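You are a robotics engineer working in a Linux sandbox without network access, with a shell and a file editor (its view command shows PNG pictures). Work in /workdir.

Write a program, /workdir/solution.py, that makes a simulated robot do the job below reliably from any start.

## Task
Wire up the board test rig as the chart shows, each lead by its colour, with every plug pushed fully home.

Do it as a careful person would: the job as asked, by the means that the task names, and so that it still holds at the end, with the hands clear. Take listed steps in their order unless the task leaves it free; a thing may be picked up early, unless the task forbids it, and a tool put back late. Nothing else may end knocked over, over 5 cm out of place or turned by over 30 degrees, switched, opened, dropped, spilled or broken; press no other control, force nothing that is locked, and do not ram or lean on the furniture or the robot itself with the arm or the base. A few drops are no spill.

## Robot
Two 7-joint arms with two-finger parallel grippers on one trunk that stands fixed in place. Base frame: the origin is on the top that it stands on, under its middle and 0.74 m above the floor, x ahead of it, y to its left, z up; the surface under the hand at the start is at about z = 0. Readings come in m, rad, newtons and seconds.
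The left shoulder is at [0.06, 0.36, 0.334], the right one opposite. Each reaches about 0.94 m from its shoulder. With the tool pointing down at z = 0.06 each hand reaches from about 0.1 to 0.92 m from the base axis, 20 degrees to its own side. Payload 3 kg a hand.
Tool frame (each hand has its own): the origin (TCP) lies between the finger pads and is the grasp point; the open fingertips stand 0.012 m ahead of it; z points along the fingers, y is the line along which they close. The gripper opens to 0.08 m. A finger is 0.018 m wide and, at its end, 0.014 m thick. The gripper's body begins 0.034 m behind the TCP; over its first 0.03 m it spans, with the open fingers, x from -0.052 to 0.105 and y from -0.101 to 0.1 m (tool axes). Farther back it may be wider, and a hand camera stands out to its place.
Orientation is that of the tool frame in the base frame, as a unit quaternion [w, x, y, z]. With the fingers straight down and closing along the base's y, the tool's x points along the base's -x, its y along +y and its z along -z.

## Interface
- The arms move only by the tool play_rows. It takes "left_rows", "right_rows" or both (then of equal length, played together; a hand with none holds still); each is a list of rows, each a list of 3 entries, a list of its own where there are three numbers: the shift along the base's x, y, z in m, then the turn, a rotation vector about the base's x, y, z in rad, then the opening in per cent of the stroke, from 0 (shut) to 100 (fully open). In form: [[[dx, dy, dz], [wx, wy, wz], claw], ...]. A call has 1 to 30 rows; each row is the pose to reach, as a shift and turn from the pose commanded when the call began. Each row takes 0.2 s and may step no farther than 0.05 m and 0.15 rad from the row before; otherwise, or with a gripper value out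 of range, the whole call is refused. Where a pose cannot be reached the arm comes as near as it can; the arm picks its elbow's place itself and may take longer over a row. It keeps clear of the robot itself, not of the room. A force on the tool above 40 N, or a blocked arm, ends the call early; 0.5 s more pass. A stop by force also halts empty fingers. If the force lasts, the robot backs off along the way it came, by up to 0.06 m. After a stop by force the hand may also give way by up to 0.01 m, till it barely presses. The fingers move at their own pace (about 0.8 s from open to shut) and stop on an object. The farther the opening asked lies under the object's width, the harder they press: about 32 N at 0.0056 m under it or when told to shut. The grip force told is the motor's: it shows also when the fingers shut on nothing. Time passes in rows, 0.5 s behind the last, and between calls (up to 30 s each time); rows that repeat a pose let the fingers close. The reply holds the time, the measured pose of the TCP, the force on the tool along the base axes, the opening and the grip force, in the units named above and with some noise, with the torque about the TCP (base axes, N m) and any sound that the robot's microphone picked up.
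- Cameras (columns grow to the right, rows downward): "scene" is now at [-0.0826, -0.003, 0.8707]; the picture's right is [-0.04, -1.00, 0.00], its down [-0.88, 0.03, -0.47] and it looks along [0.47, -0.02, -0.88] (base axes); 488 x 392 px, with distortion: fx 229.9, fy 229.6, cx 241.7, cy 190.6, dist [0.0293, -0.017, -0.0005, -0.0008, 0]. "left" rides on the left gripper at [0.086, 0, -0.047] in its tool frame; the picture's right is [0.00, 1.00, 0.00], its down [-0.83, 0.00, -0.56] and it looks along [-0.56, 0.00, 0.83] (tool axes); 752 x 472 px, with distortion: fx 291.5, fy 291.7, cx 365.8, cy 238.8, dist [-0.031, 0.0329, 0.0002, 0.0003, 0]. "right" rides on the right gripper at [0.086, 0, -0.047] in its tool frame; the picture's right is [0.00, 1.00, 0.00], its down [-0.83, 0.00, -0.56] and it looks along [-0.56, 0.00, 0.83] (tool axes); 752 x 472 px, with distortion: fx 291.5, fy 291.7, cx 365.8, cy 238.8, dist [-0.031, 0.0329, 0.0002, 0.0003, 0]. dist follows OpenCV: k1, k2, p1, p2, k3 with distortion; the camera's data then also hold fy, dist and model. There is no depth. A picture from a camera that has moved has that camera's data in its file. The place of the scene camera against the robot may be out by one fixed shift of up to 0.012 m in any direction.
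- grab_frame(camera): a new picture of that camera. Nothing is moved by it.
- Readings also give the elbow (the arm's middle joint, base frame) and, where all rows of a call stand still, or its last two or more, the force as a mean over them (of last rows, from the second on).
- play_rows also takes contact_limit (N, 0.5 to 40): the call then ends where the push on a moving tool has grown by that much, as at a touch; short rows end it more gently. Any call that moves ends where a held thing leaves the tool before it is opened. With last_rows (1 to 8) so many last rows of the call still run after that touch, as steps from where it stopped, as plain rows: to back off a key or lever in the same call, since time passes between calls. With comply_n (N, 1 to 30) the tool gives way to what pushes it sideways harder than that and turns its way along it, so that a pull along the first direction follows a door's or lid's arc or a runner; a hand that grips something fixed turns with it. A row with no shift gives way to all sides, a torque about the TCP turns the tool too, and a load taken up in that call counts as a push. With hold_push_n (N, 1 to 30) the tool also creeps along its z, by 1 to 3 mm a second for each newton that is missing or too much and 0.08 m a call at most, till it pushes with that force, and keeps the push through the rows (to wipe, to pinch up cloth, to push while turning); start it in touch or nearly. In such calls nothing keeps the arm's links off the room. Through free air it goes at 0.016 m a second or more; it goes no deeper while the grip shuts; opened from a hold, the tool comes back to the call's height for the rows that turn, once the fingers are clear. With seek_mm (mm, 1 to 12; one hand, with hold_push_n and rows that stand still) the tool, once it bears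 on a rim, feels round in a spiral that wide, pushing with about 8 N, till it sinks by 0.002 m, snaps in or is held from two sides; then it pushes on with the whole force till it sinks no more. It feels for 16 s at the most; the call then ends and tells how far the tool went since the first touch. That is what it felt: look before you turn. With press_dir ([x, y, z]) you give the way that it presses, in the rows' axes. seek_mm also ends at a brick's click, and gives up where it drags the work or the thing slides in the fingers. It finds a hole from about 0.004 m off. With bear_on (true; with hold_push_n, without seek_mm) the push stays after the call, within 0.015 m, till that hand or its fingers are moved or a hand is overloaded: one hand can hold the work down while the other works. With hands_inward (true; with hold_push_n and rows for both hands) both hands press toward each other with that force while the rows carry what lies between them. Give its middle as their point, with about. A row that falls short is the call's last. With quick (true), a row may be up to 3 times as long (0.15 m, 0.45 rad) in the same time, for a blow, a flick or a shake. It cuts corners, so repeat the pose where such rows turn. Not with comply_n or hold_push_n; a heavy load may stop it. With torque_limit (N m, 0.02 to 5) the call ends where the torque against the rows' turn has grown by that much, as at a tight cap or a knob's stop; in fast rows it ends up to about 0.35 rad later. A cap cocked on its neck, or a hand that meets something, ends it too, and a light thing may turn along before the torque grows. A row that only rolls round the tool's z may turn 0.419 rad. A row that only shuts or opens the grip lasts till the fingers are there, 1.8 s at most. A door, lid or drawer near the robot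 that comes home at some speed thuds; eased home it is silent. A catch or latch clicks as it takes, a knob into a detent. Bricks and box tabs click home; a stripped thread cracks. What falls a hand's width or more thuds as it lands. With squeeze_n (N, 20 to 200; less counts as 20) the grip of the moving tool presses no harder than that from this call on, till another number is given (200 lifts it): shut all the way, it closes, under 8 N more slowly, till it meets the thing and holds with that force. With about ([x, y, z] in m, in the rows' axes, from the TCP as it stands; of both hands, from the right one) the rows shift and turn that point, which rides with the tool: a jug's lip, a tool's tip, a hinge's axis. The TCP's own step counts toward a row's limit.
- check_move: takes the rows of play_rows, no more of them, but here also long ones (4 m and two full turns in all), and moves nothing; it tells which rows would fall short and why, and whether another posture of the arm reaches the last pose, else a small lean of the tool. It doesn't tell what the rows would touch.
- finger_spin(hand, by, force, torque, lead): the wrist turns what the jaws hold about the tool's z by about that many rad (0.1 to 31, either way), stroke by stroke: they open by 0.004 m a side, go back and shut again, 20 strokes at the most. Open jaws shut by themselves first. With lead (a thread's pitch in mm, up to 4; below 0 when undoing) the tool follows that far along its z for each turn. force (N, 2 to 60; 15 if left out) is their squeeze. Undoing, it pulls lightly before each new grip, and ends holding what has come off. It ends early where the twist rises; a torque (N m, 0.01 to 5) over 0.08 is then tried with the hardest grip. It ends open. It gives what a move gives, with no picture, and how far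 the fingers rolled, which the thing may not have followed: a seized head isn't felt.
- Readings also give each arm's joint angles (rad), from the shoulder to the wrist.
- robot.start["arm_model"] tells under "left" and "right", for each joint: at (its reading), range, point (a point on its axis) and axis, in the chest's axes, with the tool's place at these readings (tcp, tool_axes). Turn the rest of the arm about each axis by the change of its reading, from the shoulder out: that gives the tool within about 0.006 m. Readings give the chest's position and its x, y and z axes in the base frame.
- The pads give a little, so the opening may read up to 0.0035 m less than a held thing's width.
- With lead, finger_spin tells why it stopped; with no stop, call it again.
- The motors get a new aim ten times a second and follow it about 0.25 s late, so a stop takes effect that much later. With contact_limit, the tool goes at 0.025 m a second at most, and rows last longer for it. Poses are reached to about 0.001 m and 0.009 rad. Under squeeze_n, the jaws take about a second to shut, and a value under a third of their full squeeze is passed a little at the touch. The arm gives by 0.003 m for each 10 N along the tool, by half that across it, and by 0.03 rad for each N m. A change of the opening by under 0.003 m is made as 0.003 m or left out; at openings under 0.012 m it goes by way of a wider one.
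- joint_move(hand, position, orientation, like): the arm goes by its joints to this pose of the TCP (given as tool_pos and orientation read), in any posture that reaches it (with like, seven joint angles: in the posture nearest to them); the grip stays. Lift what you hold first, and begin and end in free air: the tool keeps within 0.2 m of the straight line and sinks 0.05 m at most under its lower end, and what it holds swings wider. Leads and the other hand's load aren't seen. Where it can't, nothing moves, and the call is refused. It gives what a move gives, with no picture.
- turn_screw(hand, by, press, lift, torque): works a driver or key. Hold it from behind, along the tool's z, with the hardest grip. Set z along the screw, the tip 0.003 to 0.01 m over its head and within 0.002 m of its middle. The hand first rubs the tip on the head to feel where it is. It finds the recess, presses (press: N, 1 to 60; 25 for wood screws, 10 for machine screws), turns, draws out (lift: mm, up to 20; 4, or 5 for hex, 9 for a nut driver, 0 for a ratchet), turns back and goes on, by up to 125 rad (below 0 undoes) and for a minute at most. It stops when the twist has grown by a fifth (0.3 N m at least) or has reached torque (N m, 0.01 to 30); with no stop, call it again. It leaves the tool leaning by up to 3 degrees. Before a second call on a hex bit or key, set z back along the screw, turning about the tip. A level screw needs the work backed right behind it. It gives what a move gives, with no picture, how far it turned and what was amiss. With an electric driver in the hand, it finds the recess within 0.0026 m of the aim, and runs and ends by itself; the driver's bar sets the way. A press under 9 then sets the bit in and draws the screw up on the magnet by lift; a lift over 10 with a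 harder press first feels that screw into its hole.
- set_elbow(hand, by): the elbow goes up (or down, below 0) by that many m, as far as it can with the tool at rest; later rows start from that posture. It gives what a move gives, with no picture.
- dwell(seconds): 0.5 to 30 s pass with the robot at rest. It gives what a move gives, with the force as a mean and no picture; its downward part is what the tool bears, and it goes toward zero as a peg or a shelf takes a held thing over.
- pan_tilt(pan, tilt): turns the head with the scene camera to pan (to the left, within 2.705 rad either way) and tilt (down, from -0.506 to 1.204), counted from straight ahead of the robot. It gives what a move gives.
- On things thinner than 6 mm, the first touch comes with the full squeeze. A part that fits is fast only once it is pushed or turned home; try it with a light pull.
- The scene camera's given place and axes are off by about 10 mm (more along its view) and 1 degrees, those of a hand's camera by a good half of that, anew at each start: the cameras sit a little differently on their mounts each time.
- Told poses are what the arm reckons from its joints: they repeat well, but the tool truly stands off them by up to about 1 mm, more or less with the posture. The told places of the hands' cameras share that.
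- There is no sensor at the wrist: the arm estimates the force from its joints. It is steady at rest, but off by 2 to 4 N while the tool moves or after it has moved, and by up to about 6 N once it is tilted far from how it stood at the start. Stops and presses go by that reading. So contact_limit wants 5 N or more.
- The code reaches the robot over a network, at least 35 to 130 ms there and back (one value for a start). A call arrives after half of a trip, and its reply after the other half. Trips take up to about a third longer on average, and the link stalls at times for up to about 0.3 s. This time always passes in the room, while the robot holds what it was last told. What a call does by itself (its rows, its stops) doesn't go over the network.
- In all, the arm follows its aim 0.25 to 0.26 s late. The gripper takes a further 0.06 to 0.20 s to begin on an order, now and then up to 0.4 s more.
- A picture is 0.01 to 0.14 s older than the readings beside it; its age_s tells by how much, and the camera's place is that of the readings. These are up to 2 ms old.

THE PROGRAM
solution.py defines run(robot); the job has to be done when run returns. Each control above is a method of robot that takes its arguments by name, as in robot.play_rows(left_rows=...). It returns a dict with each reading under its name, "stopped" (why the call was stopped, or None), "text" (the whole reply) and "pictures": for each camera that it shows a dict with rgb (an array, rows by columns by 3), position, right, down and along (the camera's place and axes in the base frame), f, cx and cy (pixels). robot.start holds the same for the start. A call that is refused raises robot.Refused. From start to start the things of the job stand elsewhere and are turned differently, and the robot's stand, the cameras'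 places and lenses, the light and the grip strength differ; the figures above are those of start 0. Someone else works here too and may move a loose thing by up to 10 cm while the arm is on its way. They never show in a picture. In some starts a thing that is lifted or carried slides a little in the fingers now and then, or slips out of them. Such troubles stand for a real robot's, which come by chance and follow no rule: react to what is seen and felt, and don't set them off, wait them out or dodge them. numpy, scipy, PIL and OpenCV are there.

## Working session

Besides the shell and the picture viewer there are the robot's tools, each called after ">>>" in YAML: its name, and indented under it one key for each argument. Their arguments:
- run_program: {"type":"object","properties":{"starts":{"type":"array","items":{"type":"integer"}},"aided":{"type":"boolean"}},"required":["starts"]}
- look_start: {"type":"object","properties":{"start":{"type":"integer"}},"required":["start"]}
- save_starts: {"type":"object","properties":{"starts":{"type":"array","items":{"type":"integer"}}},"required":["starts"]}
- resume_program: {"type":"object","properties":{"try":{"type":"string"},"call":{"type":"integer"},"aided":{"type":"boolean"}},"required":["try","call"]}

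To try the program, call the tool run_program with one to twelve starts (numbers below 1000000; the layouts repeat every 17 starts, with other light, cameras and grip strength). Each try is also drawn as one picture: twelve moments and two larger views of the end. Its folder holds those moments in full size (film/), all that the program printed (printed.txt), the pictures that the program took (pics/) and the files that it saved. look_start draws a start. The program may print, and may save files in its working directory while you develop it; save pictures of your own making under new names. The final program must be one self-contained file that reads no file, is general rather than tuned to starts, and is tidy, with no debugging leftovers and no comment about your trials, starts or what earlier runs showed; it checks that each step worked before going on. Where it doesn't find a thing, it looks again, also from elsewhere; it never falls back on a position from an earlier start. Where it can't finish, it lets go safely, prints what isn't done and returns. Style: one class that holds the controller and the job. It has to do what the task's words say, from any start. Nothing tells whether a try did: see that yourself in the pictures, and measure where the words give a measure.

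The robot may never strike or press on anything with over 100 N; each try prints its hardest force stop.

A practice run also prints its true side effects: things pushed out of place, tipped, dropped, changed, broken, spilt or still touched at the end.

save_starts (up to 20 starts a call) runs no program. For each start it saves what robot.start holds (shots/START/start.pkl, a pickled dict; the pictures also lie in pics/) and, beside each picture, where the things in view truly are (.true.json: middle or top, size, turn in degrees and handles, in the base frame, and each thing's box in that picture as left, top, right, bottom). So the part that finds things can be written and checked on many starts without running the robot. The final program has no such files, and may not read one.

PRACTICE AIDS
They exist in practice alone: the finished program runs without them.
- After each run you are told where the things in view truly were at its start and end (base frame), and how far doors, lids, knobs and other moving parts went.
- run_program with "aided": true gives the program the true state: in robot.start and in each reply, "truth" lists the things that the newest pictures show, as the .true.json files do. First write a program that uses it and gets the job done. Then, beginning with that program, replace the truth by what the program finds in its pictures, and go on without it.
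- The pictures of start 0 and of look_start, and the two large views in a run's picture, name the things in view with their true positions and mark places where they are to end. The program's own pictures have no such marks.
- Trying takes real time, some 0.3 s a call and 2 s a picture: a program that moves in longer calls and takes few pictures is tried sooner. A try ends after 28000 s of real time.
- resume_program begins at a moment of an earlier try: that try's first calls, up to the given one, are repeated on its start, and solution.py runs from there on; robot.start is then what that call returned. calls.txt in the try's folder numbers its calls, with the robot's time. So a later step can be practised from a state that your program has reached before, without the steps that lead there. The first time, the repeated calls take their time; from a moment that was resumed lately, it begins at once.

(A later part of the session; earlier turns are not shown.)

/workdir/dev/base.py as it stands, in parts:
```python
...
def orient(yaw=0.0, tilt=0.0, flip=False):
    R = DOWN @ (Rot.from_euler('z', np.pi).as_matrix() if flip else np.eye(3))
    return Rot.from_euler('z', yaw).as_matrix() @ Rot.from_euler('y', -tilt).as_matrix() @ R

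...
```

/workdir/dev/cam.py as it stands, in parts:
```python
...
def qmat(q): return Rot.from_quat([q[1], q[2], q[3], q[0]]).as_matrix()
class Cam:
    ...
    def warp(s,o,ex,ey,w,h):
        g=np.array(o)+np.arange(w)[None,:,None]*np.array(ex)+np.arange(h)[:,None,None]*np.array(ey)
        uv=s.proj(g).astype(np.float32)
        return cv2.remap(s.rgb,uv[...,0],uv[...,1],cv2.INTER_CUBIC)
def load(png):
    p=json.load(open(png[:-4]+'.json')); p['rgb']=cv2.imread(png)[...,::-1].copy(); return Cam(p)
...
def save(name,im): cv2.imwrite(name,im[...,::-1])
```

>>> run_program:
  starts: [0,2,14,12]
  aided: true

```text
start 0: the program ran to its end; ended at 72 s after 69 calls; force stops 0; side effects: pressed on wallx- with the arm or base; picture: runs/004_start0/film.png
truly, at the start (base frame, m): black rig lead middle [0.313, 0.361, 0.003]; black test plug middle [0.429, 0.333, 0.006], turned -114.0 degrees; black test plug middle [0.412, 0.295, 0.006], turned -114.0 degrees; red rig lead middle [0.297, 0.137, 0.003]; red test plug middle [0.388, 0.215, 0.006], turned -59.0 degrees; red test plug middle [0.409, 0.179, 0.006], turned -59.0 degrees; green rig lead middle [0.249, -0.031, 0.003]; green test plug middle [0.336, 0.053, 0.006], turned -58.0 degrees; green test plug middle [0.356, 0.018, 0.006], turned -55.0 degrees; yellow rig lead middle [0.249, -0.067, 0.003]; yellow test plug middle [0.37, -0.033, 0.006], turned -76.0 degrees; yellow test plug middle [0.363, -0.068, 0.006], turned -82.0 degrees; white rig lead middle [0.317, -0.169, 0.002]; white test plug middle [0.423, -0.118, 0.005], turned -75.0 degrees; white test plug middle [0.434, -0.158, 0.005], turned -75.0 degrees; blue rig lead middle [0.246, -0.308, 0.003]
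truly, at the end (base frame, m): black rig lead middle [0.313, 0.361, 0.003]; black test plug middle [0.429, 0.333, 0.006], turned -114.0 degrees; black test plug middle [0.412, 0.295, 0.006], turned -114.0 degrees; red rig lead middle [0.297, 0.137, 0.003]; red test plug middle [0.388, 0.215, 0.006], turned -59.0 degrees; red test plug middle [0.409, 0.179, 0.006], turned -59.0 degrees; green rig lead middle [0.249, -0.031, 0.003]; green test plug middle [0.336, 0.053, 0.006], turned -58.0 degrees; green test plug middle [0.356, 0.018, 0.006], turned -55.0 degrees; yellow rig lead middle [0.249, -0.067, 0.003]; yellow test plug middle [0.37, -0.033, 0.006], turned -76.0 degrees; yellow test plug middle [0.363, -0.068, 0.006], turned -82.0 degrees; white rig lead middle [0.317, -0.169, 0.002]; white test plug middle [0.423, -0.118, 0.005], turned -75.0 degrees; white test plug middle [0.434, -0.158, 0.005], turned -75.0 degrees; blue rig lead middle [0.246, -0.308, 0.003]
0.0529, 0.538, 0.6079] [0.0, -0.8, 0.7]
STOP stopped in row 2 (left hand): the arm was blocked (forearm on something outside); the commanded pose is now the measured one
left finger [-0.0113 -0.2061 -0.1224] 0.259 [1.058, -0.606, -1.107, 2.913, -1.18, 0.562, 0.956] [0.051, 0.5262, 0.6151] [0.0, -0.1, 0.7]
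right top [-0.0001  0.0001  0.0002] 0.002 [0.255, -0.41, 0.166, 2.749, 0.091, 0.799, 0.346] [0.0069, -0.3601, 0.6561] [-0.7, -0.5, -0.4]
right top [-0.0003  0.0003 -0.0005] 0.0 [0.356, -0.12, 0.398, 2.459, 0.065, 0.796, 0.707] [0.0839, -0.3171, 0.657] [0.4, -0.5, -0.1]
right rig [ 0.0008 -0.0006  0.0005] 0.005 [-0.058, -0.091, 0.881, 2.707, -1.126, 0.321, 1.883] [0.0869, -0.298, 0.6541] [-2.6, -0.3, -0.2]
right rig [-0.0004 -0.0003 -0.0001] 0.003 [-0.195, -0.365, 0.504, 2.988, -1.595, -0.019, 1.925] [0.023, -0.312, 0.655] [-2.1, 0.5, 0.8]
right rig [-0.0001  0.0009 -0.0001] 0.007 [1.518, -0.323, -1.545, 2.8, -2.616, 0.094, 2.009] [0.1369, -0.4629, 0.6339] [-2.7, 0.4, 0.8]
right rig [-0.0002 -0.1156 -0.0006] 0.52 [1.768, -0.307, -1.424, 2.84, -1.979, 0.412, 2.068] [0.1569, -0.4269, 0.6391] [-2.3, -0.5, -0.2]
right rig [0.     0.0001 0.0009] 0.0 [2.271, -0.506, -1.84, 2.697, -1.251, 0.555, 1.543] [0.232, -0.4411, 0.6001] [0.9, -0.8, -0.3]
right rig [ 0.0004 -0.0002  0.0001] 0.007 [2.185, -1.124, -1.81, 2.796, -2.34, 1.333, 2.07] [0.295, -0.5529, 0.4529] [-4.2, -0.2, 0.3]
right rig [-0.0005  0.0004 -0.0001] 0.004 [2.637, -1.464, -1.787, 2.391, -2.133, 1.518, 1.948] [0.376, -0.4419, 0.35] [-1.0, -1.5, 0.6]
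right rig [ 0.     -0.     -0.0003] 0.007 [2.197, -1.367, -1.829, 2.676, -2.206, 1.381, 1.854] [0.3088, -0.567, 0.378] [-1.9, 1.8, -0.2]
right rig [ 0.0001 -0.0003  0.    ] 0.006 [1.703, -1.215, -1.888, 2.85, -2.33, 1.115, 1.646] [0.1779, -0.6519, 0.42] [-2.9, 0.3, -0.6]
right top [ 0.0666  0.051  -0.1027] 0.221 [1.684, -0.374, -1.66, 2.847, -2.051, 0.393, 1.943] [0.1551, -0.472, 0.626] [-1.1, 0.0, -0.8]
right finger [-0.0307  0.2178 -0.1834] 0.38 [1.286, -0.15, -1.325, 2.841, -1.943, 0.126, 1.852] [0.1292, -0.4088, 0.6489] [-0.8, -0.3, -1.4]
right finger [ 0.0003  0.     -0.0003] 0.007 [0.658, -0.785, -0.946, 2.578, -0.672, 1.189, 0.176] [-0.0489, -0.529, 0.5909] [-0.3, 0.3, -0.8]
right finger [ 0.0001 -0.0003  0.0002] 0.009 [0.653, -0.792, -0.942, 2.583, -0.677, 1.183, 0.176] [-0.0509, -0.529, 0.59] [0.2, 0.2, -0.8]
right finger [ 0.0002 -0.0005  0.0002] 0.005 [0.658, -0.789, -0.949, 2.576, -0.667, 1.19, 0.171] [-0.049, -0.5302, 0.5911] [1.0, -0.7, -0.9]

start 2: the program ran to its end; ended at 75 s after 69 calls; force stops 1, the hardest at 47 N; side effects: pressed on wallx- with the arm or base; picture: runs/004_start2/film.png
truly, at the start (base frame, m): black rig lead middle [0.189, 0.102, 0.003]; black test plug middle [0.308, 0.117, 0.006], turned -93.0 degrees; black test plug middle [0.306, 0.075, 0.006], turned -93.0 degrees; red rig lead middle [0.291, 0.093, 0.004]; red test plug middle [0.399, 0.142, 0.006], turned -76.0 degrees; red test plug middle [0.41, 0.101, 0.006], turned -76.0 degrees; green rig lead middle [0.31, -0.023, 0.003]; green test plug middle [0.405, 0.05, 0.006], turned -63.0 degrees; green test plug middle [0.425, 0.012, 0.006], turned -63.0 degrees; yellow rig lead middle [0.282, -0.11, 0.003]; yellow test plug middle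 [0.402, -0.108, 0.006], turned -99.0 degrees; yellow test plug middle [0.396, -0.15, 0.006], turned -99.0 degrees; white rig lead middle [0.285, -0.209, 0.002]; white test plug middle [0.402, -0.218, 0.005], turned -105.0 degrees; white test plug middle [0.392, -0.259, 0.005], turned -105.0 degrees; blue rig lead middle [0.294, -0.385, 0.003]
truly, at the end (base frame, m): black rig lead middle [0.189, 0.102, 0.003]; black test plug middle [0.308, 0.117, 0.006], turned -93.0 degrees; black test plug middle [0.306, 0.075, 0.006], turned -93.0 degrees; red rig lead middle [0.291, 0.093, 0.004]; red test plug middle [0.399, 0.142, 0.006], turned -76.0 degrees; red test plug middle [0.41, 0.101, 0.006], turned -76.0 degrees; green rig lead middle [0.31, -0.023, 0.003]; green test plug middle [0.405, 0.05, 0.006], turned -63.0 degrees; green test plug middle [0.425, 0.012, 0.006], turned -63.0 degrees; yellow rig lead middle [0.282, -0.11, 0.003]; yellow test plug middle [0.402, -0.108, 0.006], turned -99.0 degrees; yellow test plug middle [0.396, -0.15, 0.006], turned -99.0 degrees; white rig lead middle [0.285, -0.209, 0.002]; white test plug middle [0.402, -0.218, 0.005], turned -105.0 degrees; white test plug middle [0.392, -0.259, 0.005], turned -105.0 degrees; blue rig lead middle [0.294, -0.385, 0.003]
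-0.0006  0.0005  0.    ] 0.003 [0.105, -0.431, 0.166, 2.77, 0.093, 0.801, 0.188] [0.0009, -0.353, 0.6549] [0.0, -1.7, 0.8]
right top [ 0.0003 -0.0004 -0.0002] 0.003 [0.23, -0.204, 0.412, 2.541, 0.115, 0.787, 0.553] [0.0619, -0.325, 0.6592] [-0.1, -2.2, -0.2]
right rig [-0.0004 -0.0005  0.0004] 0.006 [-0.391, -0.321, 1.117, 2.869, -0.787, 0.063, 1.539] [0.0279, -0.2669, 0.6451] [0.2, -1.0, 3.2]
right rig [ 0.0009  0.0009 -0.0003] 0.008 [-0.482, -0.607, 1.391, 2.998, 1.869, 0.192, -0.874] [-0.051, -0.2098, 0.6021] [2.2, 0.0, 1.2]
right rig [ 0.0001 -0.0007  0.0002] 0.006 [-0.977, -0.735, 1.461, 2.991, 2.035, 0.744, -1.812] [0.013, -0.1441, 0.5738] [-0.5, -0.1, 1.3]
STOP stopped in row 8 (left hand): the arm was blocked (forearm on something outside); the commanded pose is now the measured one
right rig [ 0.0014 -0.0236 -0.0004] 0.114 [-0.75, -0.785, 1.888, 2.763, 1.328, 0.246, 0.227] [-0.0629, -0.1381, 0.5391] [0.6, 0.4, 0.2]
right rig [-0.0003 -0.0009 -0.0002] 0.003 [-1.037, -0.513, 1.826, 2.763, 1.218, 0.45, -0.328] [0.0399, -0.1701, 0.599] [0.3, -0.1, 0.6]
right rig [-0.0042  0.0001  0.0018] 0.089 [-0.986, -0.918, 2.026, 2.658, 2.384, 0.295, -1.049] [-0.0291, -0.091, 0.497] [1.4, -1.2, 0.4]
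STOP stopped in row 3 (left hand): the force on the tool passed its limit at 47 N (the readings are from after the stop) (hand on the other arm); the commanded pose is now the measured one
right rig [-0.0132 -0.1351  0.0197] 0.103 [-1.22, -0.674, 2.107, 2.534, 2.731, 0.099, -1.644] [0.048, -0.1189, 0.5551] [0.2, -1.1, 1.0]
right rig [ 0.0002  0.0009 -0.0002] 0.006 [-1.471, -0.623, 2.307, 2.45, 2.56, 0.049, -1.548] [0.0981, -0.1257, 0.558] [-0.7, -0.2, 0.6]
right rig [-0.0005  0.0004  0.0007] 0.004 [-1.463, -0.66, 2.054, 2.698, 2.473, 0.365, -1.662] [0.1089, -0.13, 0.56] [1.1, 0.0, -0.2]
right top [ 0.035   0.027  -0.0561] 0.118 [-0.752, -0.665, 1.293, 3.032, 1.566, 0.466, -0.925] [-0.015, -0.181, 0.597] [0.9, -0.2, 0.4]
right finger [ 0.0004 -0.0006  0.0003] 0.003 [-1.339, -0.735, 0.901, 2.583, 0.611, 1.15, -0.866] [0.0831, -0.1759, 0.603] [-0.1, -0.3, 0.1]
right finger [0.0009 0.0002 0.0006] 0.003 [-1.337, -0.737, 0.901, 2.583, 0.613, 1.15, -0.864] [0.0831, -0.1759, 0.603] [0.0, -0.5, -0.3]
right finger [-0.0001  0.0002  0.0001] 0.008 [-1.335, -0.733, 0.895, 2.585, 0.614, 1.154, -0.869] [0.0822, -0.1769, 0.6032] [0.6, -0.6, -0.4]
right finger [-0.0005  0.0002 -0.0003] 0.009 [-1.328, -0.742, 0.894, 2.594, 0.62, 1.143, -0.869] [0.0801, -0.1741, 0.6018] [0.4, 0.0, -0.6]

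start 14: the program ran to its end; ended at 62 s after 69 calls; force stops 2, the hardest at 48 N; side effects: pressed on wallx- with the arm or base; picture: runs/004_start14/film.png
truly, at the start (base frame, m): black rig lead middle [0.176, 0.088, 0.003]; black test plug middle [0.262, 0.172, 0.006], turned -57.0 degrees; black test plug middle [0.286, 0.137, 0.006], turned -56.0 degrees; red rig lead middle [0.265, 0.017, 0.004]; red test plug middle [0.37, 0.074, 0.006], turned -75.0 degrees; red test plug middle [0.385, 0.035, 0.006], turned -70.0 degrees; green rig lead middle [0.199, 0.016, 0.005]; green test plug middle [0.311, -0.027, 0.006], turned -121.0 degrees; green test plug middle [0.289, -0.062, 0.006], turned -126.0 degrees; yellow rig lead middle [0.248, -0.074, 0.003]; yellow test plug middle [0.362, -0.112, 0.006], turned -118.0 degrees; yellow test plug middle [0.343, -0.149, 0.006], turned -119.0 degrees; white rig lead middle [0.216, -0.19, 0.002]; white test plug middle [0.333, -0.203, 0.005], turned -106.0 degrees; white test plug middle [0.321, -0.243, 0.005], turned -106.0 degrees; blue rig lead middle [0.248, -0.311, 0.003]
truly, at the end (base frame, m): black rig lead middle [0.176, 0.088, 0.003]; black test plug middle [0.262, 0.172, 0.006], turned -57.0 degrees; black test plug middle [0.286, 0.137, 0.006], turned -56.0 degrees; red rig lead middle [0.265, 0.017, 0.004]; red test plug middle [0.37, 0.074, 0.006], turned -75.0 degrees; red test plug middle [0.385, 0.035, 0.006], turned -70.0 degrees; green rig lead middle [0.199, 0.016, 0.005]; green test plug middle [0.311, -0.027, 0.006], turned -121.0 degrees; green test plug middle [0.289, -0.062, 0.006], turned -126.0 degrees; yellow rig lead middle [0.248, -0.074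, 0.003]; yellow test plug middle [0.362, -0.112, 0.006], turned -118.0 degrees; yellow test plug middle [0.343, -0.149, 0.006], turned -119.0 degrees; white rig lead middle [0.216, -0.19, 0.002]; white test plug middle [0.333, -0.203, 0.005], turned -106.0 degrees; white test plug middle [0.321, -0.243, 0.005], turned -106.0 degrees; blue rig lead middle [0.248, -0.311, 0.003]
] 0.474 [2.581, -1.178, -1.796, 2.567, -2.002, 1.299, 2.066] [0.3559, 0.4512, 0.4381] [0.4, 0.8, -0.3]
right top [ 0.0001 -0.0004  0.0005] 0.003 [-0.066, -0.668, 0.159, 2.939, 0.127, 0.869, -0.023] [-0.0709, -0.338, 0.6319] [1.1, -0.7, -0.6]
right top [-0.0007 -0.0003 -0.0008] 0.0 [0.145, -0.49, 0.449, 2.782, 0.281, 0.827, 0.353] [-0.0279, -0.337, 0.648] [0.8, -0.9, -0.3]
right rig [ 0.0004 -0.0001  0.0008] 0.003 [-0.155, -1.054, 1.604, 3.033, 1.569, 0.553, -0.052] [-0.2, -0.2358, 0.4881] [0.8, -0.8, -0.5]
right rig [0.0012 0.169  0.0005] 0.003 [-0.164, -0.977, 1.583, 3.033, 1.543, 0.482, -0.059] [-0.1862, -0.2358, 0.51] [0.3, -0.2, -1.1]
right rig [-0.0179  0.218   0.0396] 0.499 [-0.171, -1.005, 1.597, 3.032, 1.567, 0.508, -0.072] [-0.19, -0.2333, 0.5011] [-0.4, -0.6, -2.0]
right rig [ 0.0001 -0.0003 -0.0002] 0.008 [-0.422, -1.04, 1.817, 2.939, 1.504, 0.517, 0.353] [-0.1651, -0.171, 0.477] [0.0, -0.6, -1.2]
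right rig [-0.0001  0.0007  0.0002] 0.003 [-0.777, -0.859, 1.656, 2.957, 1.571, 0.773, -0.585] [-0.0561, -0.13, 0.535] [0.3, 0.7, -0.1]
right rig [-0.     -0.0009 -0.0001] 0.009 [-0.82, -0.997, 2.019, 2.876, 2.726, 0.41, -1.253] [-0.0801, -0.101, 0.4759] [0.4, -1.6, -1.9]
STOP stopped in row 4 (left hand): the force on the tool passed its limit at 40 N (the readings are from after the stop) (hand on the other arm); the commanded pose is now the measured one
right rig [-0.0055 -0.081   0.0101] 0.101 [-0.944, -0.831, 2.073, 2.695, 2.564, 0.215, -1.199] [-0.034, -0.107, 0.5179] [-0.5, -2.0, -1.5]
right rig [-0.0008 -0.0006  0.0002] 0.005 [-1.065, -0.789, 2.049, 2.77, 2.459, 0.339, -1.255] [0.0029, -0.1051, 0.5301] [0.5, -0.7, -1.2]
right rig [-0.      0.0003  0.    ] 0.004 [-1.262, -0.956, 1.937, 2.946, 2.452, 0.74, -1.491] [0.0498, -0.0739, 0.4919] [-0.3, -1.3, -0.6]
right top [ 0.047   0.0357 -0.0719] 0.152 [-0.159, -0.25, 0.386, 3.035, 1.911, 0.017, -1.682] [0.0611, -0.329, 0.6589] [0.5, -0.3, -1.5]
right finger [-0.0472  0.052  -0.0918] 0.19 [0.878, -0.215, -1.07, 2.505, 2.855, -0.572, -3.112] [0.0969, -0.4281, 0.6509] [0.4, -1.2, -0.8]
right finger [-0.0463  0.0508 -0.0917] 0.192 [0.883, -0.213, -1.082, 2.501, 2.861, -0.571, -3.121] [0.098, -0.4291, 0.651] [0.6, -0.5, -0.5]
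right finger [-0.0458  0.0501 -0.0911] 0.192 [0.885, -0.213, -1.086, 2.496, 2.861, -0.574, -3.122] [0.098, -0.4291, 0.651] [0.3, -0.3, 0.2]
right finger [-0.0449  0.0489 -0.0911] 0.192 [0.894, -0.211, -1.098, 2.492, 2.864, -0.574, -3.131] [0.099, -0.4291, 0.651] [0.1, -0.5, -0.7]

start 12: the program ran to its end; ended at 71 s after 69 calls; force stops 0; side effects: none; picture: runs/004_start12/film.png
truly, at the start (base frame, m): black rig lead middle [0.3, 0.433, 0.003]; black test plug middle [0.409, 0.381, 0.006], turned -125.0 degrees; black test plug middle [0.384, 0.347, 0.006], turned -125.0 degrees; red rig lead middle [0.317, 0.249, 0.003]; red test plug middle [0.433, 0.282, 0.006], turned -84.0 degrees; red test plug middle [0.437, 0.24, 0.006], turned -84.0 degrees; green rig lead middle [0.282, 0.104, 0.004]; green test plug middle [0.391, 0.156, 0.006], turned -76.0 degrees; green test plug middle [0.401, 0.115, 0.006], turned -76.0 degrees; yellow rig lead middle [0.308, 0.087, 0.004]; yellow test plug middle [0.421, 0.045, 0.006], turned -120.0 degrees; yellow test plug middle [0.399, 0.009, 0.006], turned -118.0 degrees; white rig lead middle [0.274, -0.064, 0.003]; white test plug middle [0.389, -0.031, 0.005], turned -90.0 degrees; white test plug middle [0.388, -0.081, 0.005], turned -81.0 degrees; blue rig lead middle [0.301, -0.082, 0.004]
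truly, at the end (base frame, m): black rig lead middle [0.3, 0.433, 0.003]; black test plug middle [0.409, 0.381, 0.006], turned -125.0 degrees; black test plug middle [0.384, 0.347, 0.006], turned -125.0 degrees; red rig lead middle [0.317, 0.249, 0.003]; red test plug middle [0.433, 0.282, 0.006], turned -84.0 degrees; red test plug middle [0.437, 0.24, 0.006], turned -84.0 degrees; green rig lead middle [0.282, 0.104, 0.004]; green test plug middle [0.391, 0.156, 0.006], turned -76.0 degrees; green test plug middle [0.401, 0.115, 0.006], turned -76.0 degrees; yellow rig lead middle [0.308, 0.087, 0.004]; yellow test plug middle [0.421, 0.045, 0.006], turned -120.0 degrees; yellow test plug middle [0.399, 0.009, 0.006], turned -118.0 degrees; white rig lead middle [0.274, -0.064, 0.003]; white test plug middle [0.389, -0.031, 0.005], turned -90.0 degrees; white test plug middle [0.388, -0.081, 0.005], turned -81.0 degrees; blue rig lead middle [0.301, -0.082, 0.004]
-0.97] [0.0129, 0.227, 0.6291] [-0.1, -0.7, 0.0]
left finger [-0.0531 -0.1576 -0.1591] 0.325 [-0.726, -0.574, 1.253, 3.033, 1.585, 0.375, -0.979] [-0.0, 0.2018, 0.6133] [-0.3, -0.7, 0.4]
left finger [-0.0001 -0.0002  0.    ] 0.009 [-1.393, -0.794, 0.946, 2.583, 0.67, 1.182, -0.908] [0.0919, 0.16, 0.5899] [0.6, -0.2, -0.5]
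right top [ 0.0004 -0.0003 -0.0001] 0.003 [0.415, -0.279, 0.175, 2.632, 0.068, 0.787, 0.536] [0.0459, -0.351, 0.6601] [-0.4, 2.5, 0.2]
right top [-0.001   0.0008  0.0005] 0.006 [0.513, 0.049, 0.351, 2.269, -0.023, 0.824, 0.881] [0.127, -0.29, 0.6458] [0.4, 2.1, 2.1]
right rig [ 0.0006 -0.0012 -0.0001] 0.004 [0.634, 0.101, 0.326, 2.496, -1.098, 0.492, 1.929] [0.1331, -0.2739, 0.6399] [-1.4, 2.3, 0.6]
right rig [-0.0004  0.0005 -0.0005] 0.006 [0.435, -0.213, 0.155, 2.882, -1.388, 0.248, 1.923] [0.066, -0.3431, 0.66] [-1.5, 2.5, 0.6]
right rig [ 0.0007 -0.0001  0.0001] 0.005 [1.827, -0.372, -1.63, 2.791, -2.255, 0.237, 1.829] [0.17, -0.454, 0.627] [-1.2, 1.7, -0.3]
right rig [ 0.0013 -0.0386  0.0005] 0.175 [2.543, -1.723, -1.587, 2.562, -2.103, 1.957, 2.072] [0.3639, -0.4678, 0.285] [0.9, 2.2, 2.2]
right rig [ 0.0004 -0.0001  0.0001] 0.004 [2.335, -1.587, -1.667, 2.517, -1.754, 1.539, 1.716] [0.338, -0.5309, 0.321] [-1.2, 1.6, 3.0]
right rig [ 0.      0.0005 -0.0001] 0.004 [2.438, -1.358, -1.798, 2.646, -2.314, 1.569, 2.032] [0.3499, -0.5008, 0.3829] [-0.9, 2.6, 0.6]
right rig [-0.001   0.0001 -0.0004] 0.005 [2.857, -1.592, -1.738, 2.18, -2.152, 1.62, 1.925] [0.386, -0.3701, 0.314] [-0.5, 0.8, 0.6]
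right rig [ 0.0003 -0.0009  0.0007] 0.002 [2.464, -1.433, -1.801, 2.513, -2.161, 1.477, 1.918] [0.3559, -0.495, 0.3591] [-0.6, 2.2, -0.2]
right rig [-0.0005  0.0006 -0.0004] 0.002 [2.011, -1.307, -1.854, 2.758, -2.257, 1.288, 1.782] [0.264, -0.6081, 0.3939] [-1.0, 2.3, 0.8]
right top [ 0.0704  0.0537 -0.1088] 0.233 [1.876, -1.3, -1.733, 2.84, -2.096, 1.292, 1.696] [0.2299, -0.6291, 0.4061] [-1.1, 1.5, -0.1]
right finger [-0.0242  0.2737 -0.1776] 0.37 [1.55, -0.232, -1.395, 2.833, -1.672, 0.274, 1.744] [0.1401, -0.42, 0.6451] [0.3, 2.3, 1.9]
right finger [0.0004 0.0002 0.0007] 0.003 [0.745, -0.878, -1.005, 2.566, -0.752, 1.257, 0.237] [-0.0511, -0.5571, 0.5701] [0.0, 2.3, 0.8]
right finger [ 0.0005  0.0004 -0.0007] 0.003 [0.745, -0.876, -1.007, 2.567, -0.752, 1.253, 0.237] [-0.0499, -0.5571, 0.57] [-0.5, 2.4, 0.9]
right finger [0.0001 0.0001 0.0001] 0.006 [0.742, -0.878, -1.004, 2.567, -0.75, 1.255, 0.244] [-0.0511, -0.556, 0.5698] [0.1, 2.7, 0.6]
```

```bash
cd /workdir && cat > dev/kin.py <<'EOF'
import numpy as np
from scipy.spatial.transform import Rotation as Rot
def rod(a,t):
    K=np.array([[0,-a[2],a[1]],[a[2],0,-a[0]],[-a[1],a[0],0]]); return np.eye(3)+np.sin(t)*K+(1-np.cos(t))*K@K
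def logm(R):
    v=np.array([R[2,1]-R[1,2],R[0,2]-R[2,0],R[1,0]-R[0,1]])/2; s=np.linalg.norm(v); c=(np.trace(R)-1)/2
    return v*(np.arctan2(s,c)/s) if s>1e-9 else v
class Arm:
    def __init__(s,m,chest):
        s.at=np.array(m['at']); s.rng=np.array(m['range']); s.pt=np.array(m['point'])+chest
        s.ax=np.array(m['axis']); s.ax/=np.linalg.norm(s.ax,axis=1,keepdims=True)
        s.tcp=np.array(m['tcp'])+chest; s.R=np.array(m['tool_axes']).T
    def fk(s,q):
        R=np.eye(3);t=np.zeros(3);P=[];A=[]
        for i in range(7):
            P.append(R@s.pt[i]+t);A.append(R@s.ax[i])
            Ri=rod(s.ax[i],q[i]-s.at[i]); t=t+R@(s.pt[i]-Ri@s.pt[i]); R=R@Ri
        return R@s.tcp+t,R@s.R,np.array(P),np.array(A)
    def ik(s,p,R,q,w,ref,it=60):
        q=np.array(q,float)
        for _ in range(it):
            t,Rt,P,A=s.fk(q)
            e=np.r_[p-t,logm(R@Rt.T)]; J=np.r_[np.cross(A,t-P).T,A.T]
            lo=q-s.rng[:,0];hi=s.rng[:,1]-q
            m=0.35
            pen=np.where(lo<m,m-lo,0)-np.where(hi<m,m-hi,0)
            H=1e4*J.T@J+np.diag(w+30*(pen!=0)+0.5); g=1e4*J.T@e+w*(ref-q)+30*pen
            d=np.linalg.solve(H,g); d*=min(1,0.3/np.abs(d).max()); q+=d
            if np.abs(d).max()<1e-4: break
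        return q,np.abs(e).max(),J
EOF
cat > /tmp/t.py <<'EOF'
import sys; sys.path.insert(0,'/workdir/dev')
from cam import *; from kin import *; from base import orient
np.set_printoptions(precision=2,suppress=True,linewidth=150)
d=pickle.load(open('shots/0/start.pkl','rb'))
arms={h:Arm(d['arm_model'][h],np.array(d['chest position'])) for h in ('left','right')}
L=pickle.load(open('runs/004_start0/log.pkl','rb'))
E=[]
for l in L[1:]:
    h=l['cam']; p,R,P,A=arms[h].fk(l['state'][h+'_joint angles']); E.append([np.linalg.norm(p-l['state'][h+'_tool_pos']),np.linalg.norm(logm(R@qmat(l['state'][h+'_orientation']).T))])
print(np.max(E,0)*1000)
a=arms['right']
w=np.array([0.3,0.0,1.0,0,0.6,0,0.1]); ref=np.array([0.3,0,0,2.4,0,0.5,0])
for tilt in (0.45,):
  for x,z in ((0.45,0.05),(0.36,0.016),(0.26,0.016)):
    for y in (-0.4,-0.25,-0.1,0.05,0.15):
        for yaw in ((0,) if x>0.4 else (-0.6,0,0.6)):
            q,e,J=a.ik(np.array([x,y,z]),orient(yaw,tilt),d['right_joint angles'],w,ref)
            P=a.fk(q)[2]
            print(x,y,yaw,q,'e%.3f'%e,'m%.2f'%np.min([q-a.rng[:,0],a.rng[:,1]-q]),'sv%.3f'%np.linalg.svd(J*np.array([1,1,1,.3,.3,.3])[:,None])[1][-1],P[3])
EOF
python3 /tmp/t.py
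```

```text
[1.06 3.39]
0.45 -0.4 0 [-0.22  0.4   0.06  2.88 -0.09 -0.58 -0.08] e0.004 m-0.01 sv0.084 [ 0.26 -0.4   0.59]
0.45 -0.25 0 [-1.22  0.89  1.18  2.68 -2.18  0.78  1.76] e0.001 m0.32 sv0.114 [ 0.22 -0.58  0.51]
0.45 -0.1 0 [-0.88  1.36  1.29  2.53 -2.14  1.3   1.78] e0.000 m0.29 sv0.158 [ 0.32 -0.55  0.38]
0.45 0.05 0 [ 1.54  0.67 -0.65  2.31 -0.06  0.04  1.11] e0.000 m0.62 sv0.106 [ 0.12 -0.11  0.54]
0.45 0.15 0 [ 1.31  0.71 -0.39  1.98 -0.5   0.29  1.51] e0.000 m0.57 sv0.098 [ 0.16 -0.11  0.52]
0.36 -0.4 -0.6 [-1.95  1.25  1.06  2.95 -2.5   1.22  1.79] e0.002 m0.09 sv0.114 [ 0.01 -0.68  0.39]
0.36 -0.4 0 [-0.31  0.6   0.08  3.02 -0.08 -0.91 -0.19] e0.009 m-0.33 sv0.096 [ 0.3  -0.43  0.55]
0.36 -0.4 0.6 [ 1.71 -0.83 -2.16  3.    0.42 -0.58 -1.66] e0.004 m-0.01 sv0.087 [ 0.16 -0.61  0.51]
0.36 -0.25 -0.6 [-1.42  1.59  1.11  2.9  -2.42  1.71  2.09] e0.003 m-0.02 sv0.109 [ 0.18 -0.66  0.29]
0.36 -0.25 0 [-1.68 -0.78  2.22  2.99 -0.38 -0.78  1.13] e0.016 m-0.20 sv0.088 [ 0.15 -0.11  0.52]
0.36 -0.25 0.6 [-0.09  0.6   0.28  2.99 -0.06 -0.82 -0.43] e0.008 m-0.25 sv0.096 [ 0.3  -0.36  0.55]
0.36 -0.1 -0.6 [ 1.84  0.66 -0.8   2.69  0.2   0.04  1.54] e0.001 m0.35 sv0.105 [ 0.05 -0.11  0.55]
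0.36 -0.1 0 [-0.88  1.47  1.19  2.71 -2.31  1.46  1.92] e0.001 m0.16 sv0.137 [ 0.32 -0.56  0.34]
0.36 -0.1 0.6 [ 0.86  0.55 -0.09  2.81  0.06 -0.66  0.14] e0.003 m-0.08 sv0.098 [ 0.22 -0.19  0.56]
0.36 0.05 -0.6 [ 1.84  0.75 -0.72  2.29  0.09  0.37  1.74] e0.000 m0.33 sv0.146 [ 0.04 -0.09  0.52]
0.36 0.05 0 [ 1.79  0.73 -0.67  2.43  0.15 -0.04  1.13] e0.000 m0.54 sv0.109 [ 0.05 -0.1   0.53]
0.36 0.05 0.6 [ 1.29  0.62 -0.24  2.5   0.23 -0.37  0.29] e0.001 m0.21 sv0.082 [ 0.15 -0.13  0.54]
0.36 0.15 -0.6 [ 1.81  0.89 -0.68  1.95  0.15  0.59  1.76] e0.000 m0.32 sv0.135 [ 0.04 -0.07  0.48]
0.36 0.15 0 [ 1.6   0.75 -0.52  2.12 -0.38  0.2   1.6 ] e0.000 m0.48 sv0.104 [ 0.09 -0.09  0.52]
0.36 0.15 0.6 [ 1.48  0.74 -0.36  2.23  0.17 -0.16  0.47] e0.000 m0.42 sv0.091 [ 0.11 -0.09  0.52]
0.26 -0.4 -0.6 [-1.99 -1.02  2.4   3.2  -0.18 -1.05  1.44] e0.020 m-0.48 sv0.067 [ 0.23 -0.11  0.45]
0.26 -0.4 0 [-1.07  0.88  0.5   3.18  0.04 -1.21 -0.81] e0.037 m-0.63 sv0.073 [ 0.23 -0.59  0.48]
0.26 -0.4 0.6 [ 1.32 -0.93 -2.17  3.21  0.43 -0.69 -2.01] e0.010 m-0.17 sv0.062 [ 0.06 -0.65  0.49]
0.26 -0.25 -0.6 [-1.24 -0.64  2.34  3.15 -0.   -0.38  1.79] e0.004 m-0.11 sv0.069 [ 0.04 -0.12  0.55]
0.26 -0.25 0 [ 1.66  0.78 -0.65  3.18 -0.   -0.89  1.21] e0.019 m-0.31 sv0.071 [ 0.09 -0.09  0.51]
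0.26 -0.25 0.6 [ 0.36  0.71  0.03  3.14 -0.09 -1.17 -0.17] e0.022 m-0.59 sv0.078 [ 0.31 -0.26  0.52]
0.26 -0.1 -0.6 [ 2.24  0.65 -0.8   2.8   0.62  0.11  1.47] e0.001 m0.23 sv0.076 [-0.04 -0.14  0.55]
0.26 -0.1 0 [-0.97 -0.73  2.17  2.93 -0.4  -0.38  1.76] e0.003 m0.11 sv0.098 [-0.02 -0.12  0.54]
0.26 -0.1 0.6 [ 1.4   0.59 -0.3   2.97  0.11 -0.78  0.49] e0.007 m-0.20 sv0.094 [ 0.13 -0.13  0.55]
0.26 0.05 -0.6 [ 2.18  0.75 -0.82  2.4   0.32  0.42  1.75] e0.000 m0.32 sv0.138 [-0.04 -0.11  0.53]
0.26 0.05 0 [ 2.11  0.7  -0.74  2.56  0.16 -0.    1.34] e0.000 m0.48 sv0.111 [-0.02 -0.12  0.54]
0.26 0.05 0.6 [-0.34  1.34  1.19  2.53 -2.24  1.22  1.77] e0.000 m0.31 sv0.154 [ 0.38 -0.39  0.38]
0.26 0.15 -0.6 [ 2.12  0.9  -0.8   2.06  0.36  0.63  1.77] e0.000 m0.31 sv0.138 [-0.04 -0.09  0.48]
0.26 0.15 0 [ 1.87  0.71 -0.59  2.24 -0.33  0.22  1.73] e0.000 m0.35 sv0.110 [ 0.03 -0.1   0.53]
0.26 0.15 0.6 [ 1.8   0.71 -0.46  2.35  0.28 -0.17  0.61] e0.000 m0.41 sv0.089 [ 0.04 -0.1   0.52]
```

```bash
cd /workdir && cat >> dev/kin.py <<'EOF'

def rots(a,t):
    return Rot.from_rotvec(np.outer(t,a)).as_matrix()
def angle(a,u,v):
    u=u-np.outer(u@a,a); v=v-np.outer(v@a,a)
    return np.arctan2(np.cross(u,v)@a,np.sum(u*v,1))
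def two_turns(a,b,u,v,sign):
    "angles with rot(a,ta) rot(b,tb) u = v"
    c=a@b; al=(c*(u@b)-v@a)/(c*c-1); be=(c*(v@a)-u@b)/(c*c-1); n=np.cross(a,b)
    g2=(np.sum(u*u,1)-al*al-be*be-2*al*be*c)/(n@n)
    m=np.outer(al,a)+np.outer(be,b)+np.outer(sign*np.sqrt(np.where(g2>=0,g2,np.nan)),n)
    return angle(a,m,v),angle(b,u,m)
def all_ik(s,p,R,n=120):
    ax,pt=s.ax,s.pt; S=pt[0]; W=pt[4]
    t7=np.linspace(*s.rng[6],n)-s.at[6]
    Rg=R@s.R.T; tg=p-Rg@s.tcp
    R7=rots(ax[6],-t7); R1=Rg@R7; t1=tg+(pt[6]-R7@pt[6])@Rg.T
    Sb=np.einsum('nji,nj->ni',R1,S-t1)-W
    u=W-pt[3];v=S-pt[3]
    t0=angle(ax[3],u[None],v[None])[0]; lu,lv=np.linalg.norm(u),np.linalg.norm(v)
    with np.errstate(invalid='ignore'):
        d=np.arccos((lu*lu+lv*lv-np.sum(Sb*Sb,1))/(2*lu*lv))
    ok=np.isfinite(d); out=[]
    if not ok.any(): return np.zeros((0,7))
    t7,R1,Sb,d=t7[ok],R1[ok],Sb[ok],d[ok]
    t4=t0-d*np.sign(t0)
    R4=rots(ax[3],t4); S4=np.einsum('nji,j->ni',R4,v)+pt[3]-W
    for s1 in (1,-1):
        t5,t6=two_turns(ax[4],ax[5],Sb,S4,s1); k=np.isfinite(t5)
        if not k.any(): continue
        R3=R1[k]@np.transpose(R4[k]@rots(ax[4],t5[k])@rots(ax[5],t6[k]),(0,2,1))
        for s2 in (1,-1):
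            ta,tb=two_turns(ax[0],ax[1],np.tile(ax[2],(k.sum(),1)),R3@ax[2],s2)
            ta,tb=np.nan_to_num(ta),np.nan_to_num(tb)
            Rr=np.transpose(rots(ax[0],ta)@rots(ax[1],tb),(0,2,1))@R3
            tc=angle(ax[2],np.tile(ax[3],(k.sum(),1)),Rr@ax[3])
            out.append(np.c_[ta,tb,tc,t4[k],t5[k],t6[k],t7[k]]+s.at)
    if not out: return np.zeros((0,7))
    q=np.vstack(out); mid=s.rng.mean(1); q=(q-mid+np.pi)%(2*np.pi)-np.pi+mid
    return q[((q>s.rng[:,0])&(q<s.rng[:,1])).all(1)]
def fks(s,Q):
    n=len(Q);R=np.tile(np.eye(3),(n,1,1));t=np.zeros((n,3));P=[];A=[]
    for i in range(7):
        P.append(R@s.pt[i]+t);A.append(R@s.ax[i])
        Ri=rots(s.ax[i],Q[:,i]-s.at[i]); t=t+np.einsum('nij,nj->ni',R,s.pt[i]-Ri@s.pt[i]); R=R@Ri
    return R@s.tcp+t,R@s.R,np.stack(P,1),np.stack(A,1)
EOF
cat > /tmp/t.py <<'EOF'
import sys; sys.path.insert(0,'/workdir/dev')
from cam import *; from kin import *; from base import orient
np.set_printoptions(precision=2,suppress=True,linewidth=170)
d=pickle.load(open('shots/0/start.pkl','rb'))
a=Arm(d['arm_model']['right'],np.array(d['chest position']))
p=np.array([0.45,-0.2,0.05]);Q=all_ik(a,p,orient(0,0.45));t,R,P,A=fks(a,Q);print(len(Q),np.abs(t-p).max())
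for flip,tilt in ((False,0.45),(False,0.25),(True,0.6)):
  print('flip',flip,tilt,' best joint margin: elbow in | elbow out')
  for x,z in ((0.45,0.05),(0.36,0.016),(0.26,0.016)):
    for yaw in ((0,) if x>0.4 else (-0.6,0,0.6)):
      row=''
      for y in (-0.45,-0.35,-0.25,-0.15,-0.05,0.05,0.15,0.25):
        p=np.array([x,y,z]);Q=all_ik(a,p,orient(yaw,tilt,flip),240)
        if len(Q)==0: row+='    --/--  ';continue
        t,R,P,A=fks(a,Q); m=np.minimum(Q-a.rng[:,0],a.rng[:,1]-Q).min(1)
        w=P[:,4]-P[:,0];e=P[:,3]-P[:,0]; side=w[:,0]*e[:,1]-w[:,1]*e[:,0]
        up=P[:,3,2]>0.25
        f=lambda k:'%.2f'%m[k].max() if k.any() else ' -- '
        row+='  '+f((side>0)&up)+'/'+f((side<0)&up)
      print(x,'%4.1f'%yaw,row)
EOF
python3 /tmp/t.py
```

```text
191 1.686944492901299e-05
flip False 0.45  best joint margin: elbow in | elbow out
0.45  0.0   0.47/0.47  0.43/0.37  0.50/0.35  0.63/0.36  0.68/0.26  0.81/0.22  0.84/0.26  0.79/0.43
0.36 -0.6   0.27/0.19  0.31/0.26  0.45/0.26  0.41/0.12  0.58/0.05  0.75/ --   0.62/ --   0.48/ -- 
0.36  0.0   0.27/0.27  0.21/0.19  0.29/0.23  0.47/0.24  0.63/0.13  0.74/0.09  0.80/0.07  0.76/0.22
0.36  0.6   0.29/0.42  0.27/0.30  0.27/0.27  0.37/0.35  0.55/0.46  0.80/0.46  0.65/0.46  0.74/0.60
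0.26 -0.6   0.02/0.02  0.10/0.01  0.28/0.10  0.30/0.24  0.45/0.24  0.69/0.19  0.57/0.12  0.44/ -- 
0.26  0.0   0.05/0.08    --/--    0.11/0.08  0.34/0.23  0.51/0.12  0.62/0.05  0.77/ --   0.75/0.05
0.26  0.6   0.07/0.24  0.01/0.07  0.03/0.03  0.20/0.12  0.43/0.27  0.66/0.33  0.62/0.31  0.74/0.36
flip False 0.25  best joint margin: elbow in | elbow out
0.45  0.0   0.47/0.50  0.51/0.50  0.49/0.44  0.53/0.47  0.69/0.57  0.88/0.67  0.98/0.72  0.85/0.74
0.36 -0.6   0.39/0.24  0.39/0.15  0.49/0.20  0.40/0.25  0.59/0.08  0.80/ --   0.77/ --   0.60/0.05
0.36  0.0   0.39/0.38  0.35/0.27  0.41/0.25  0.54/0.31  0.56/0.27  0.77/0.24  0.92/0.43  0.85/0.55
0.36  0.6   0.33/0.46  0.35/0.38  0.41/0.38  0.52/0.43  0.62/0.55  0.75/0.67  0.89/0.84  0.91/0.91
0.26 -0.6   0.14/0.09  0.14/0.11  0.27/0.15  0.36/0.32  0.43/0.14  0.68/0.12  0.68/0.07  0.57/ -- 
0.26  0.0   0.16/0.16  0.09/0.04  0.19/0.19  0.39/0.17  0.42/0.31  0.63/0.12  0.85/0.22  0.87/0.36
0.26  0.6   0.13/0.24  0.11/0.12  0.16/0.13  0.32/0.21  0.55/0.36  0.62/0.43  0.83/0.69  0.89/0.90
flip True 0.6  best joint margin: elbow in | elbow out
0.45  0.0   0.37/0.37  0.32/0.31  0.33/0.39  0.56/0.55  0.72/0.68  0.86/0.86  1.05/1.06  0.87/0.87
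0.36 -0.6   0.10/0.19  0.29/0.21  0.45/0.27  0.40/0.40  0.59/0.61  0.85/0.89  0.99/0.99  0.76/0.76
0.36  0.0   0.18/0.18  0.02/0.02  0.15/0.22  0.42/0.38  0.65/0.55  0.76/0.75  1.01/1.02  0.88/0.88
0.36  0.6   0.26/0.42  0.20/0.26  0.18/0.17  0.18/0.18  0.31/0.35  0.39/0.56  0.80/0.84  0.82/0.90
0.26 -0.6     --/--    0.11/ --   0.31/0.08  0.25/0.24  0.47/0.49  0.73/0.78  1.05/1.05  0.83/0.83
0.26  0.0    -- /0.06    --/--    0.10/0.01  0.33/0.19  0.52/0.40  0.62/0.62  0.90/0.91  0.94/0.94
0.26  0.6   0.05/0.27   -- /0.08    --/--    0.08/0.09  0.25/0.34  0.55/0.60  0.88/0.88  0.81/0.96
```

```bash
cd /workdir && cat > /tmp/t.py <<'EOF'
import sys; sys.path.insert(0,'/workdir/dev')
from cam import *; from kin import *; from base import orient
np.set_printoptions(precision=2,suppress=True,linewidth=170)
d=pickle.load(open('shots/0/start.pkl','rb'))
a=Arm(d['arm_model']['right'],np.array(d['chest position']))
tilt=0.45
for x,z in ((0.45,0.05),(0.33,0.016)):
    for yaw in ((0,) if x>0.4 else (-0.6,0,0.6)):
      for y in (-0.42,-0.3,-0.2,-0.1,0.0,0.1,0.2):
        p=np.array([x,y,z]);Q=all_ik(a,p,orient(yaw,tilt),240)
        t,R,P,A=fks(a,Q); m=np.minimum(Q-a.rng[:,0],a.rng[:,1]-Q).min(1)
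        w=P[:,4]-P[:,0];e=P[:,3]-P[:,0]; side=w[:,0]*e[:,1]-w[:,1]*e[:,0]
        k=(side>0)&(Q[:,1]>0)&(P[:,3,2]>0.3)
        if not k.any(): print(x,y,yaw,'none');continue
        c=np.where(k,-np.minimum(m,0.4)+0.05*(Q[:,1]-0.9)**2+0.002*Q[:,4]**2,9);i=c.argmin()
        J=np.concatenate([np.cross(A[i],t[i]-P[i]),0.3*A[i]],1).T
        print(x,'%5.2f %4.1f'%(y,yaw),Q[i],'m%.2f'%m[i],'sv%.2f'%np.linalg.svd(J)[1][-1],P[i,3],P[i,4])
EOF
python3 /tmp/t.py
```

```text
0.45 -0.42  0.0 [ 1.08  0.55 -0.97  2.63  2.28  0.43 -1.97] m0.40 sv0.09 [ 0.22 -0.21  0.58] [ 0.39 -0.34  0.25]
0.45 -0.30  0.0 [ 1.62  0.77 -1.06  2.64  2.28  0.44 -1.44] m0.40 sv0.09 [ 0.12 -0.11  0.53] [ 0.35 -0.21  0.23]
0.45 -0.20  0.0 [ 1.88  0.91 -1.04  2.56  2.11  0.4  -0.97] m0.48 sv0.08 [ 0.04 -0.08  0.49] [ 0.31 -0.13  0.21]
0.45 -0.10  0.0 [ 1.93  0.9  -0.96  2.42  1.83  0.28 -0.56] m0.62 sv0.06 [ 0.03 -0.08  0.49] [ 0.29 -0.05  0.2 ]
0.45  0.00  0.0 [ 1.75  0.77 -0.73  2.32  1.11  0.07  0.11] m0.64 sv0.05 [ 0.07 -0.09  0.52] [ 0.28 -0.01  0.2 ]
0.45  0.10  0.0 [ 1.71  0.81 -0.71  2.14  0.47  0.17  0.76] m0.75 sv0.11 [ 0.08 -0.08  0.51] [0.3  0.04 0.21]
0.45  0.20  0.0 [ 1.58  0.89 -0.6   1.83  0.1   0.35  1.12] m0.84 sv0.13 [ 0.1  -0.07  0.48] [0.33 0.12 0.22]
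0.33 -0.42 -0.6 [ 1.48  0.84 -0.92  2.84  2.66  0.43 -1.3 ] m0.20 sv0.11 [ 0.15 -0.1   0.51] [ 0.29 -0.29  0.19]
0.33 -0.30 -0.6 [ 1.77  0.79 -0.79  2.73  2.54  0.15 -0.82] m0.31 sv0.09 [ 0.07 -0.09  0.52] [ 0.25 -0.17  0.18]
0.33 -0.20 -0.6 [ 1.75  0.7  -0.57  2.63  2.01 -0.08 -0.13] m0.41 sv0.04 [ 0.06 -0.1   0.53] [ 0.2  -0.1   0.16]
0.33 -0.10 -0.6 [ 2.2   0.87 -0.87  2.63  1.16  0.25  0.9 ] m0.40 sv0.07 [-0.05 -0.1   0.5 ] [ 0.18 -0.08  0.18]
0.33  0.00 -0.6 [ 2.13  0.84 -0.87  2.45  0.62  0.34  1.38] m0.59 sv0.11 [-0.03 -0.1   0.51] [ 0.19 -0.01  0.2 ]
0.33  0.10 -0.6 [ 2.    0.87 -0.8   2.16  0.34  0.5   1.65] m0.43 sv0.14 [-0.   -0.08  0.49] [0.21 0.08 0.21]
0.33  0.20 -0.6 [ 1.96  1.05 -0.81  1.79  0.4   0.74  1.67] m0.41 sv0.13 [ 0.   -0.06  0.44] [0.21 0.17 0.21]
0.33 -0.42  0.0 [ 0.81  0.38 -0.79  2.87  2.69  0.51 -2.57] m0.16 sv0.10 [ 0.22 -0.28  0.61] [ 0.31 -0.37  0.23]
0.33 -0.30  0.0 [ 1.9   0.8  -0.95  2.87  2.69  0.51 -1.54] m0.17 sv0.11 [ 0.04 -0.09  0.52] [ 0.24 -0.21  0.2 ]
0.33 -0.20  0.0 [ 2.11  0.85 -0.89  2.72  2.53  0.31 -1.11] m0.32 sv0.10 [-0.02 -0.09  0.5 ] [ 0.2  -0.12  0.19]
0.33 -0.10  0.0 [ 2.26  0.96 -0.88  2.58  2.09  0.27 -0.46] m0.46 sv0.07 [-0.08 -0.1   0.47] [ 0.17 -0.06  0.17]
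0.33  0.00  0.0 [ 1.87  0.68 -0.75  2.61 -0.09 -0.15  1.36] m0.42 sv0.11 [ 0.04 -0.11  0.54] [ 0.22 -0.09  0.19]
0.33  0.10  0.0 [ 1.95  0.81 -0.7   2.32  0.42  0.1   1.02] m0.67 sv0.11 [ 0.01 -0.09  0.51] [0.2  0.02 0.18]
0.33  0.20  0.0 [ 1.83  0.88 -0.63  2.    0.11  0.3   1.31] m0.77 sv0.14 [ 0.03 -0.07  0.48] [0.22 0.12 0.19]
0.33 -0.42  0.6 [-0.16  0.25 -0.06  2.84  2.22  0.43 -3.02] m0.20 sv0.07 [ 0.22 -0.39  0.62] [ 0.31 -0.42  0.24]
0.33 -0.30  0.6 [ 0.48  0.26 -0.22  2.84  2.67  0.43 -2.98] m0.20 sv0.08 [ 0.21 -0.3   0.62] [ 0.31 -0.29  0.24]
0.33 -0.20  0.6 [ 1.85  0.59 -0.93  2.79  2.62  0.52 -2.11] m0.24 sv0.11 [ 0.06 -0.13  0.57] [ 0.25 -0.17  0.22]
0.33 -0.10  0.6 [ 2.18  0.84 -0.95  2.63  2.45  0.47 -1.54] m0.40 sv0.10 [-0.04 -0.1   0.51] [ 0.2  -0.08  0.2 ]
0.33  0.00  0.6 [ 2.22  0.93 -0.91  2.42  2.21  0.38 -1.16] m0.61 sv0.08 [-0.06 -0.09  0.48] [ 0.18 -0.    0.19]
0.33  0.10  0.6 [ 2.04  0.91 -0.74  2.17  1.87  0.19 -0.85] m0.77 sv0.05 [-0.02 -0.08  0.48] [0.18 0.07 0.18]
0.33  0.20  0.6 [ 1.6   0.79 -0.42  2.12  0.13 -0.06  0.62] m0.52 sv0.10 [ 0.08 -0.08  0.5 ] [0.23 0.07 0.17]
```

```bash
cd /workdir && cat > /tmp/t.py <<'EOF'
import sys; sys.path.insert(0,'/workdir/dev')
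from cam import *
out=[]
for s,idx in ((0,(3,4,10)),(2,(3,10,19,26)),(14,(19,26)),(12,(19,27))):
    L=pickle.load(open(f'runs/004_start{s}/log.pkl','rb')); x0,y0=L[0]['rough']
    for i in idx:
        c=Cam(L[i]['pic']); out.append(c.warp([x0,y0+0.38,0.08],[0,-0.0005,0],[0,0,-0.0005],1400,130))
save('/tmp/a.png',np.vstack(out))
EOF
python3 /tmp/t.py
```

```text
(no output)
```

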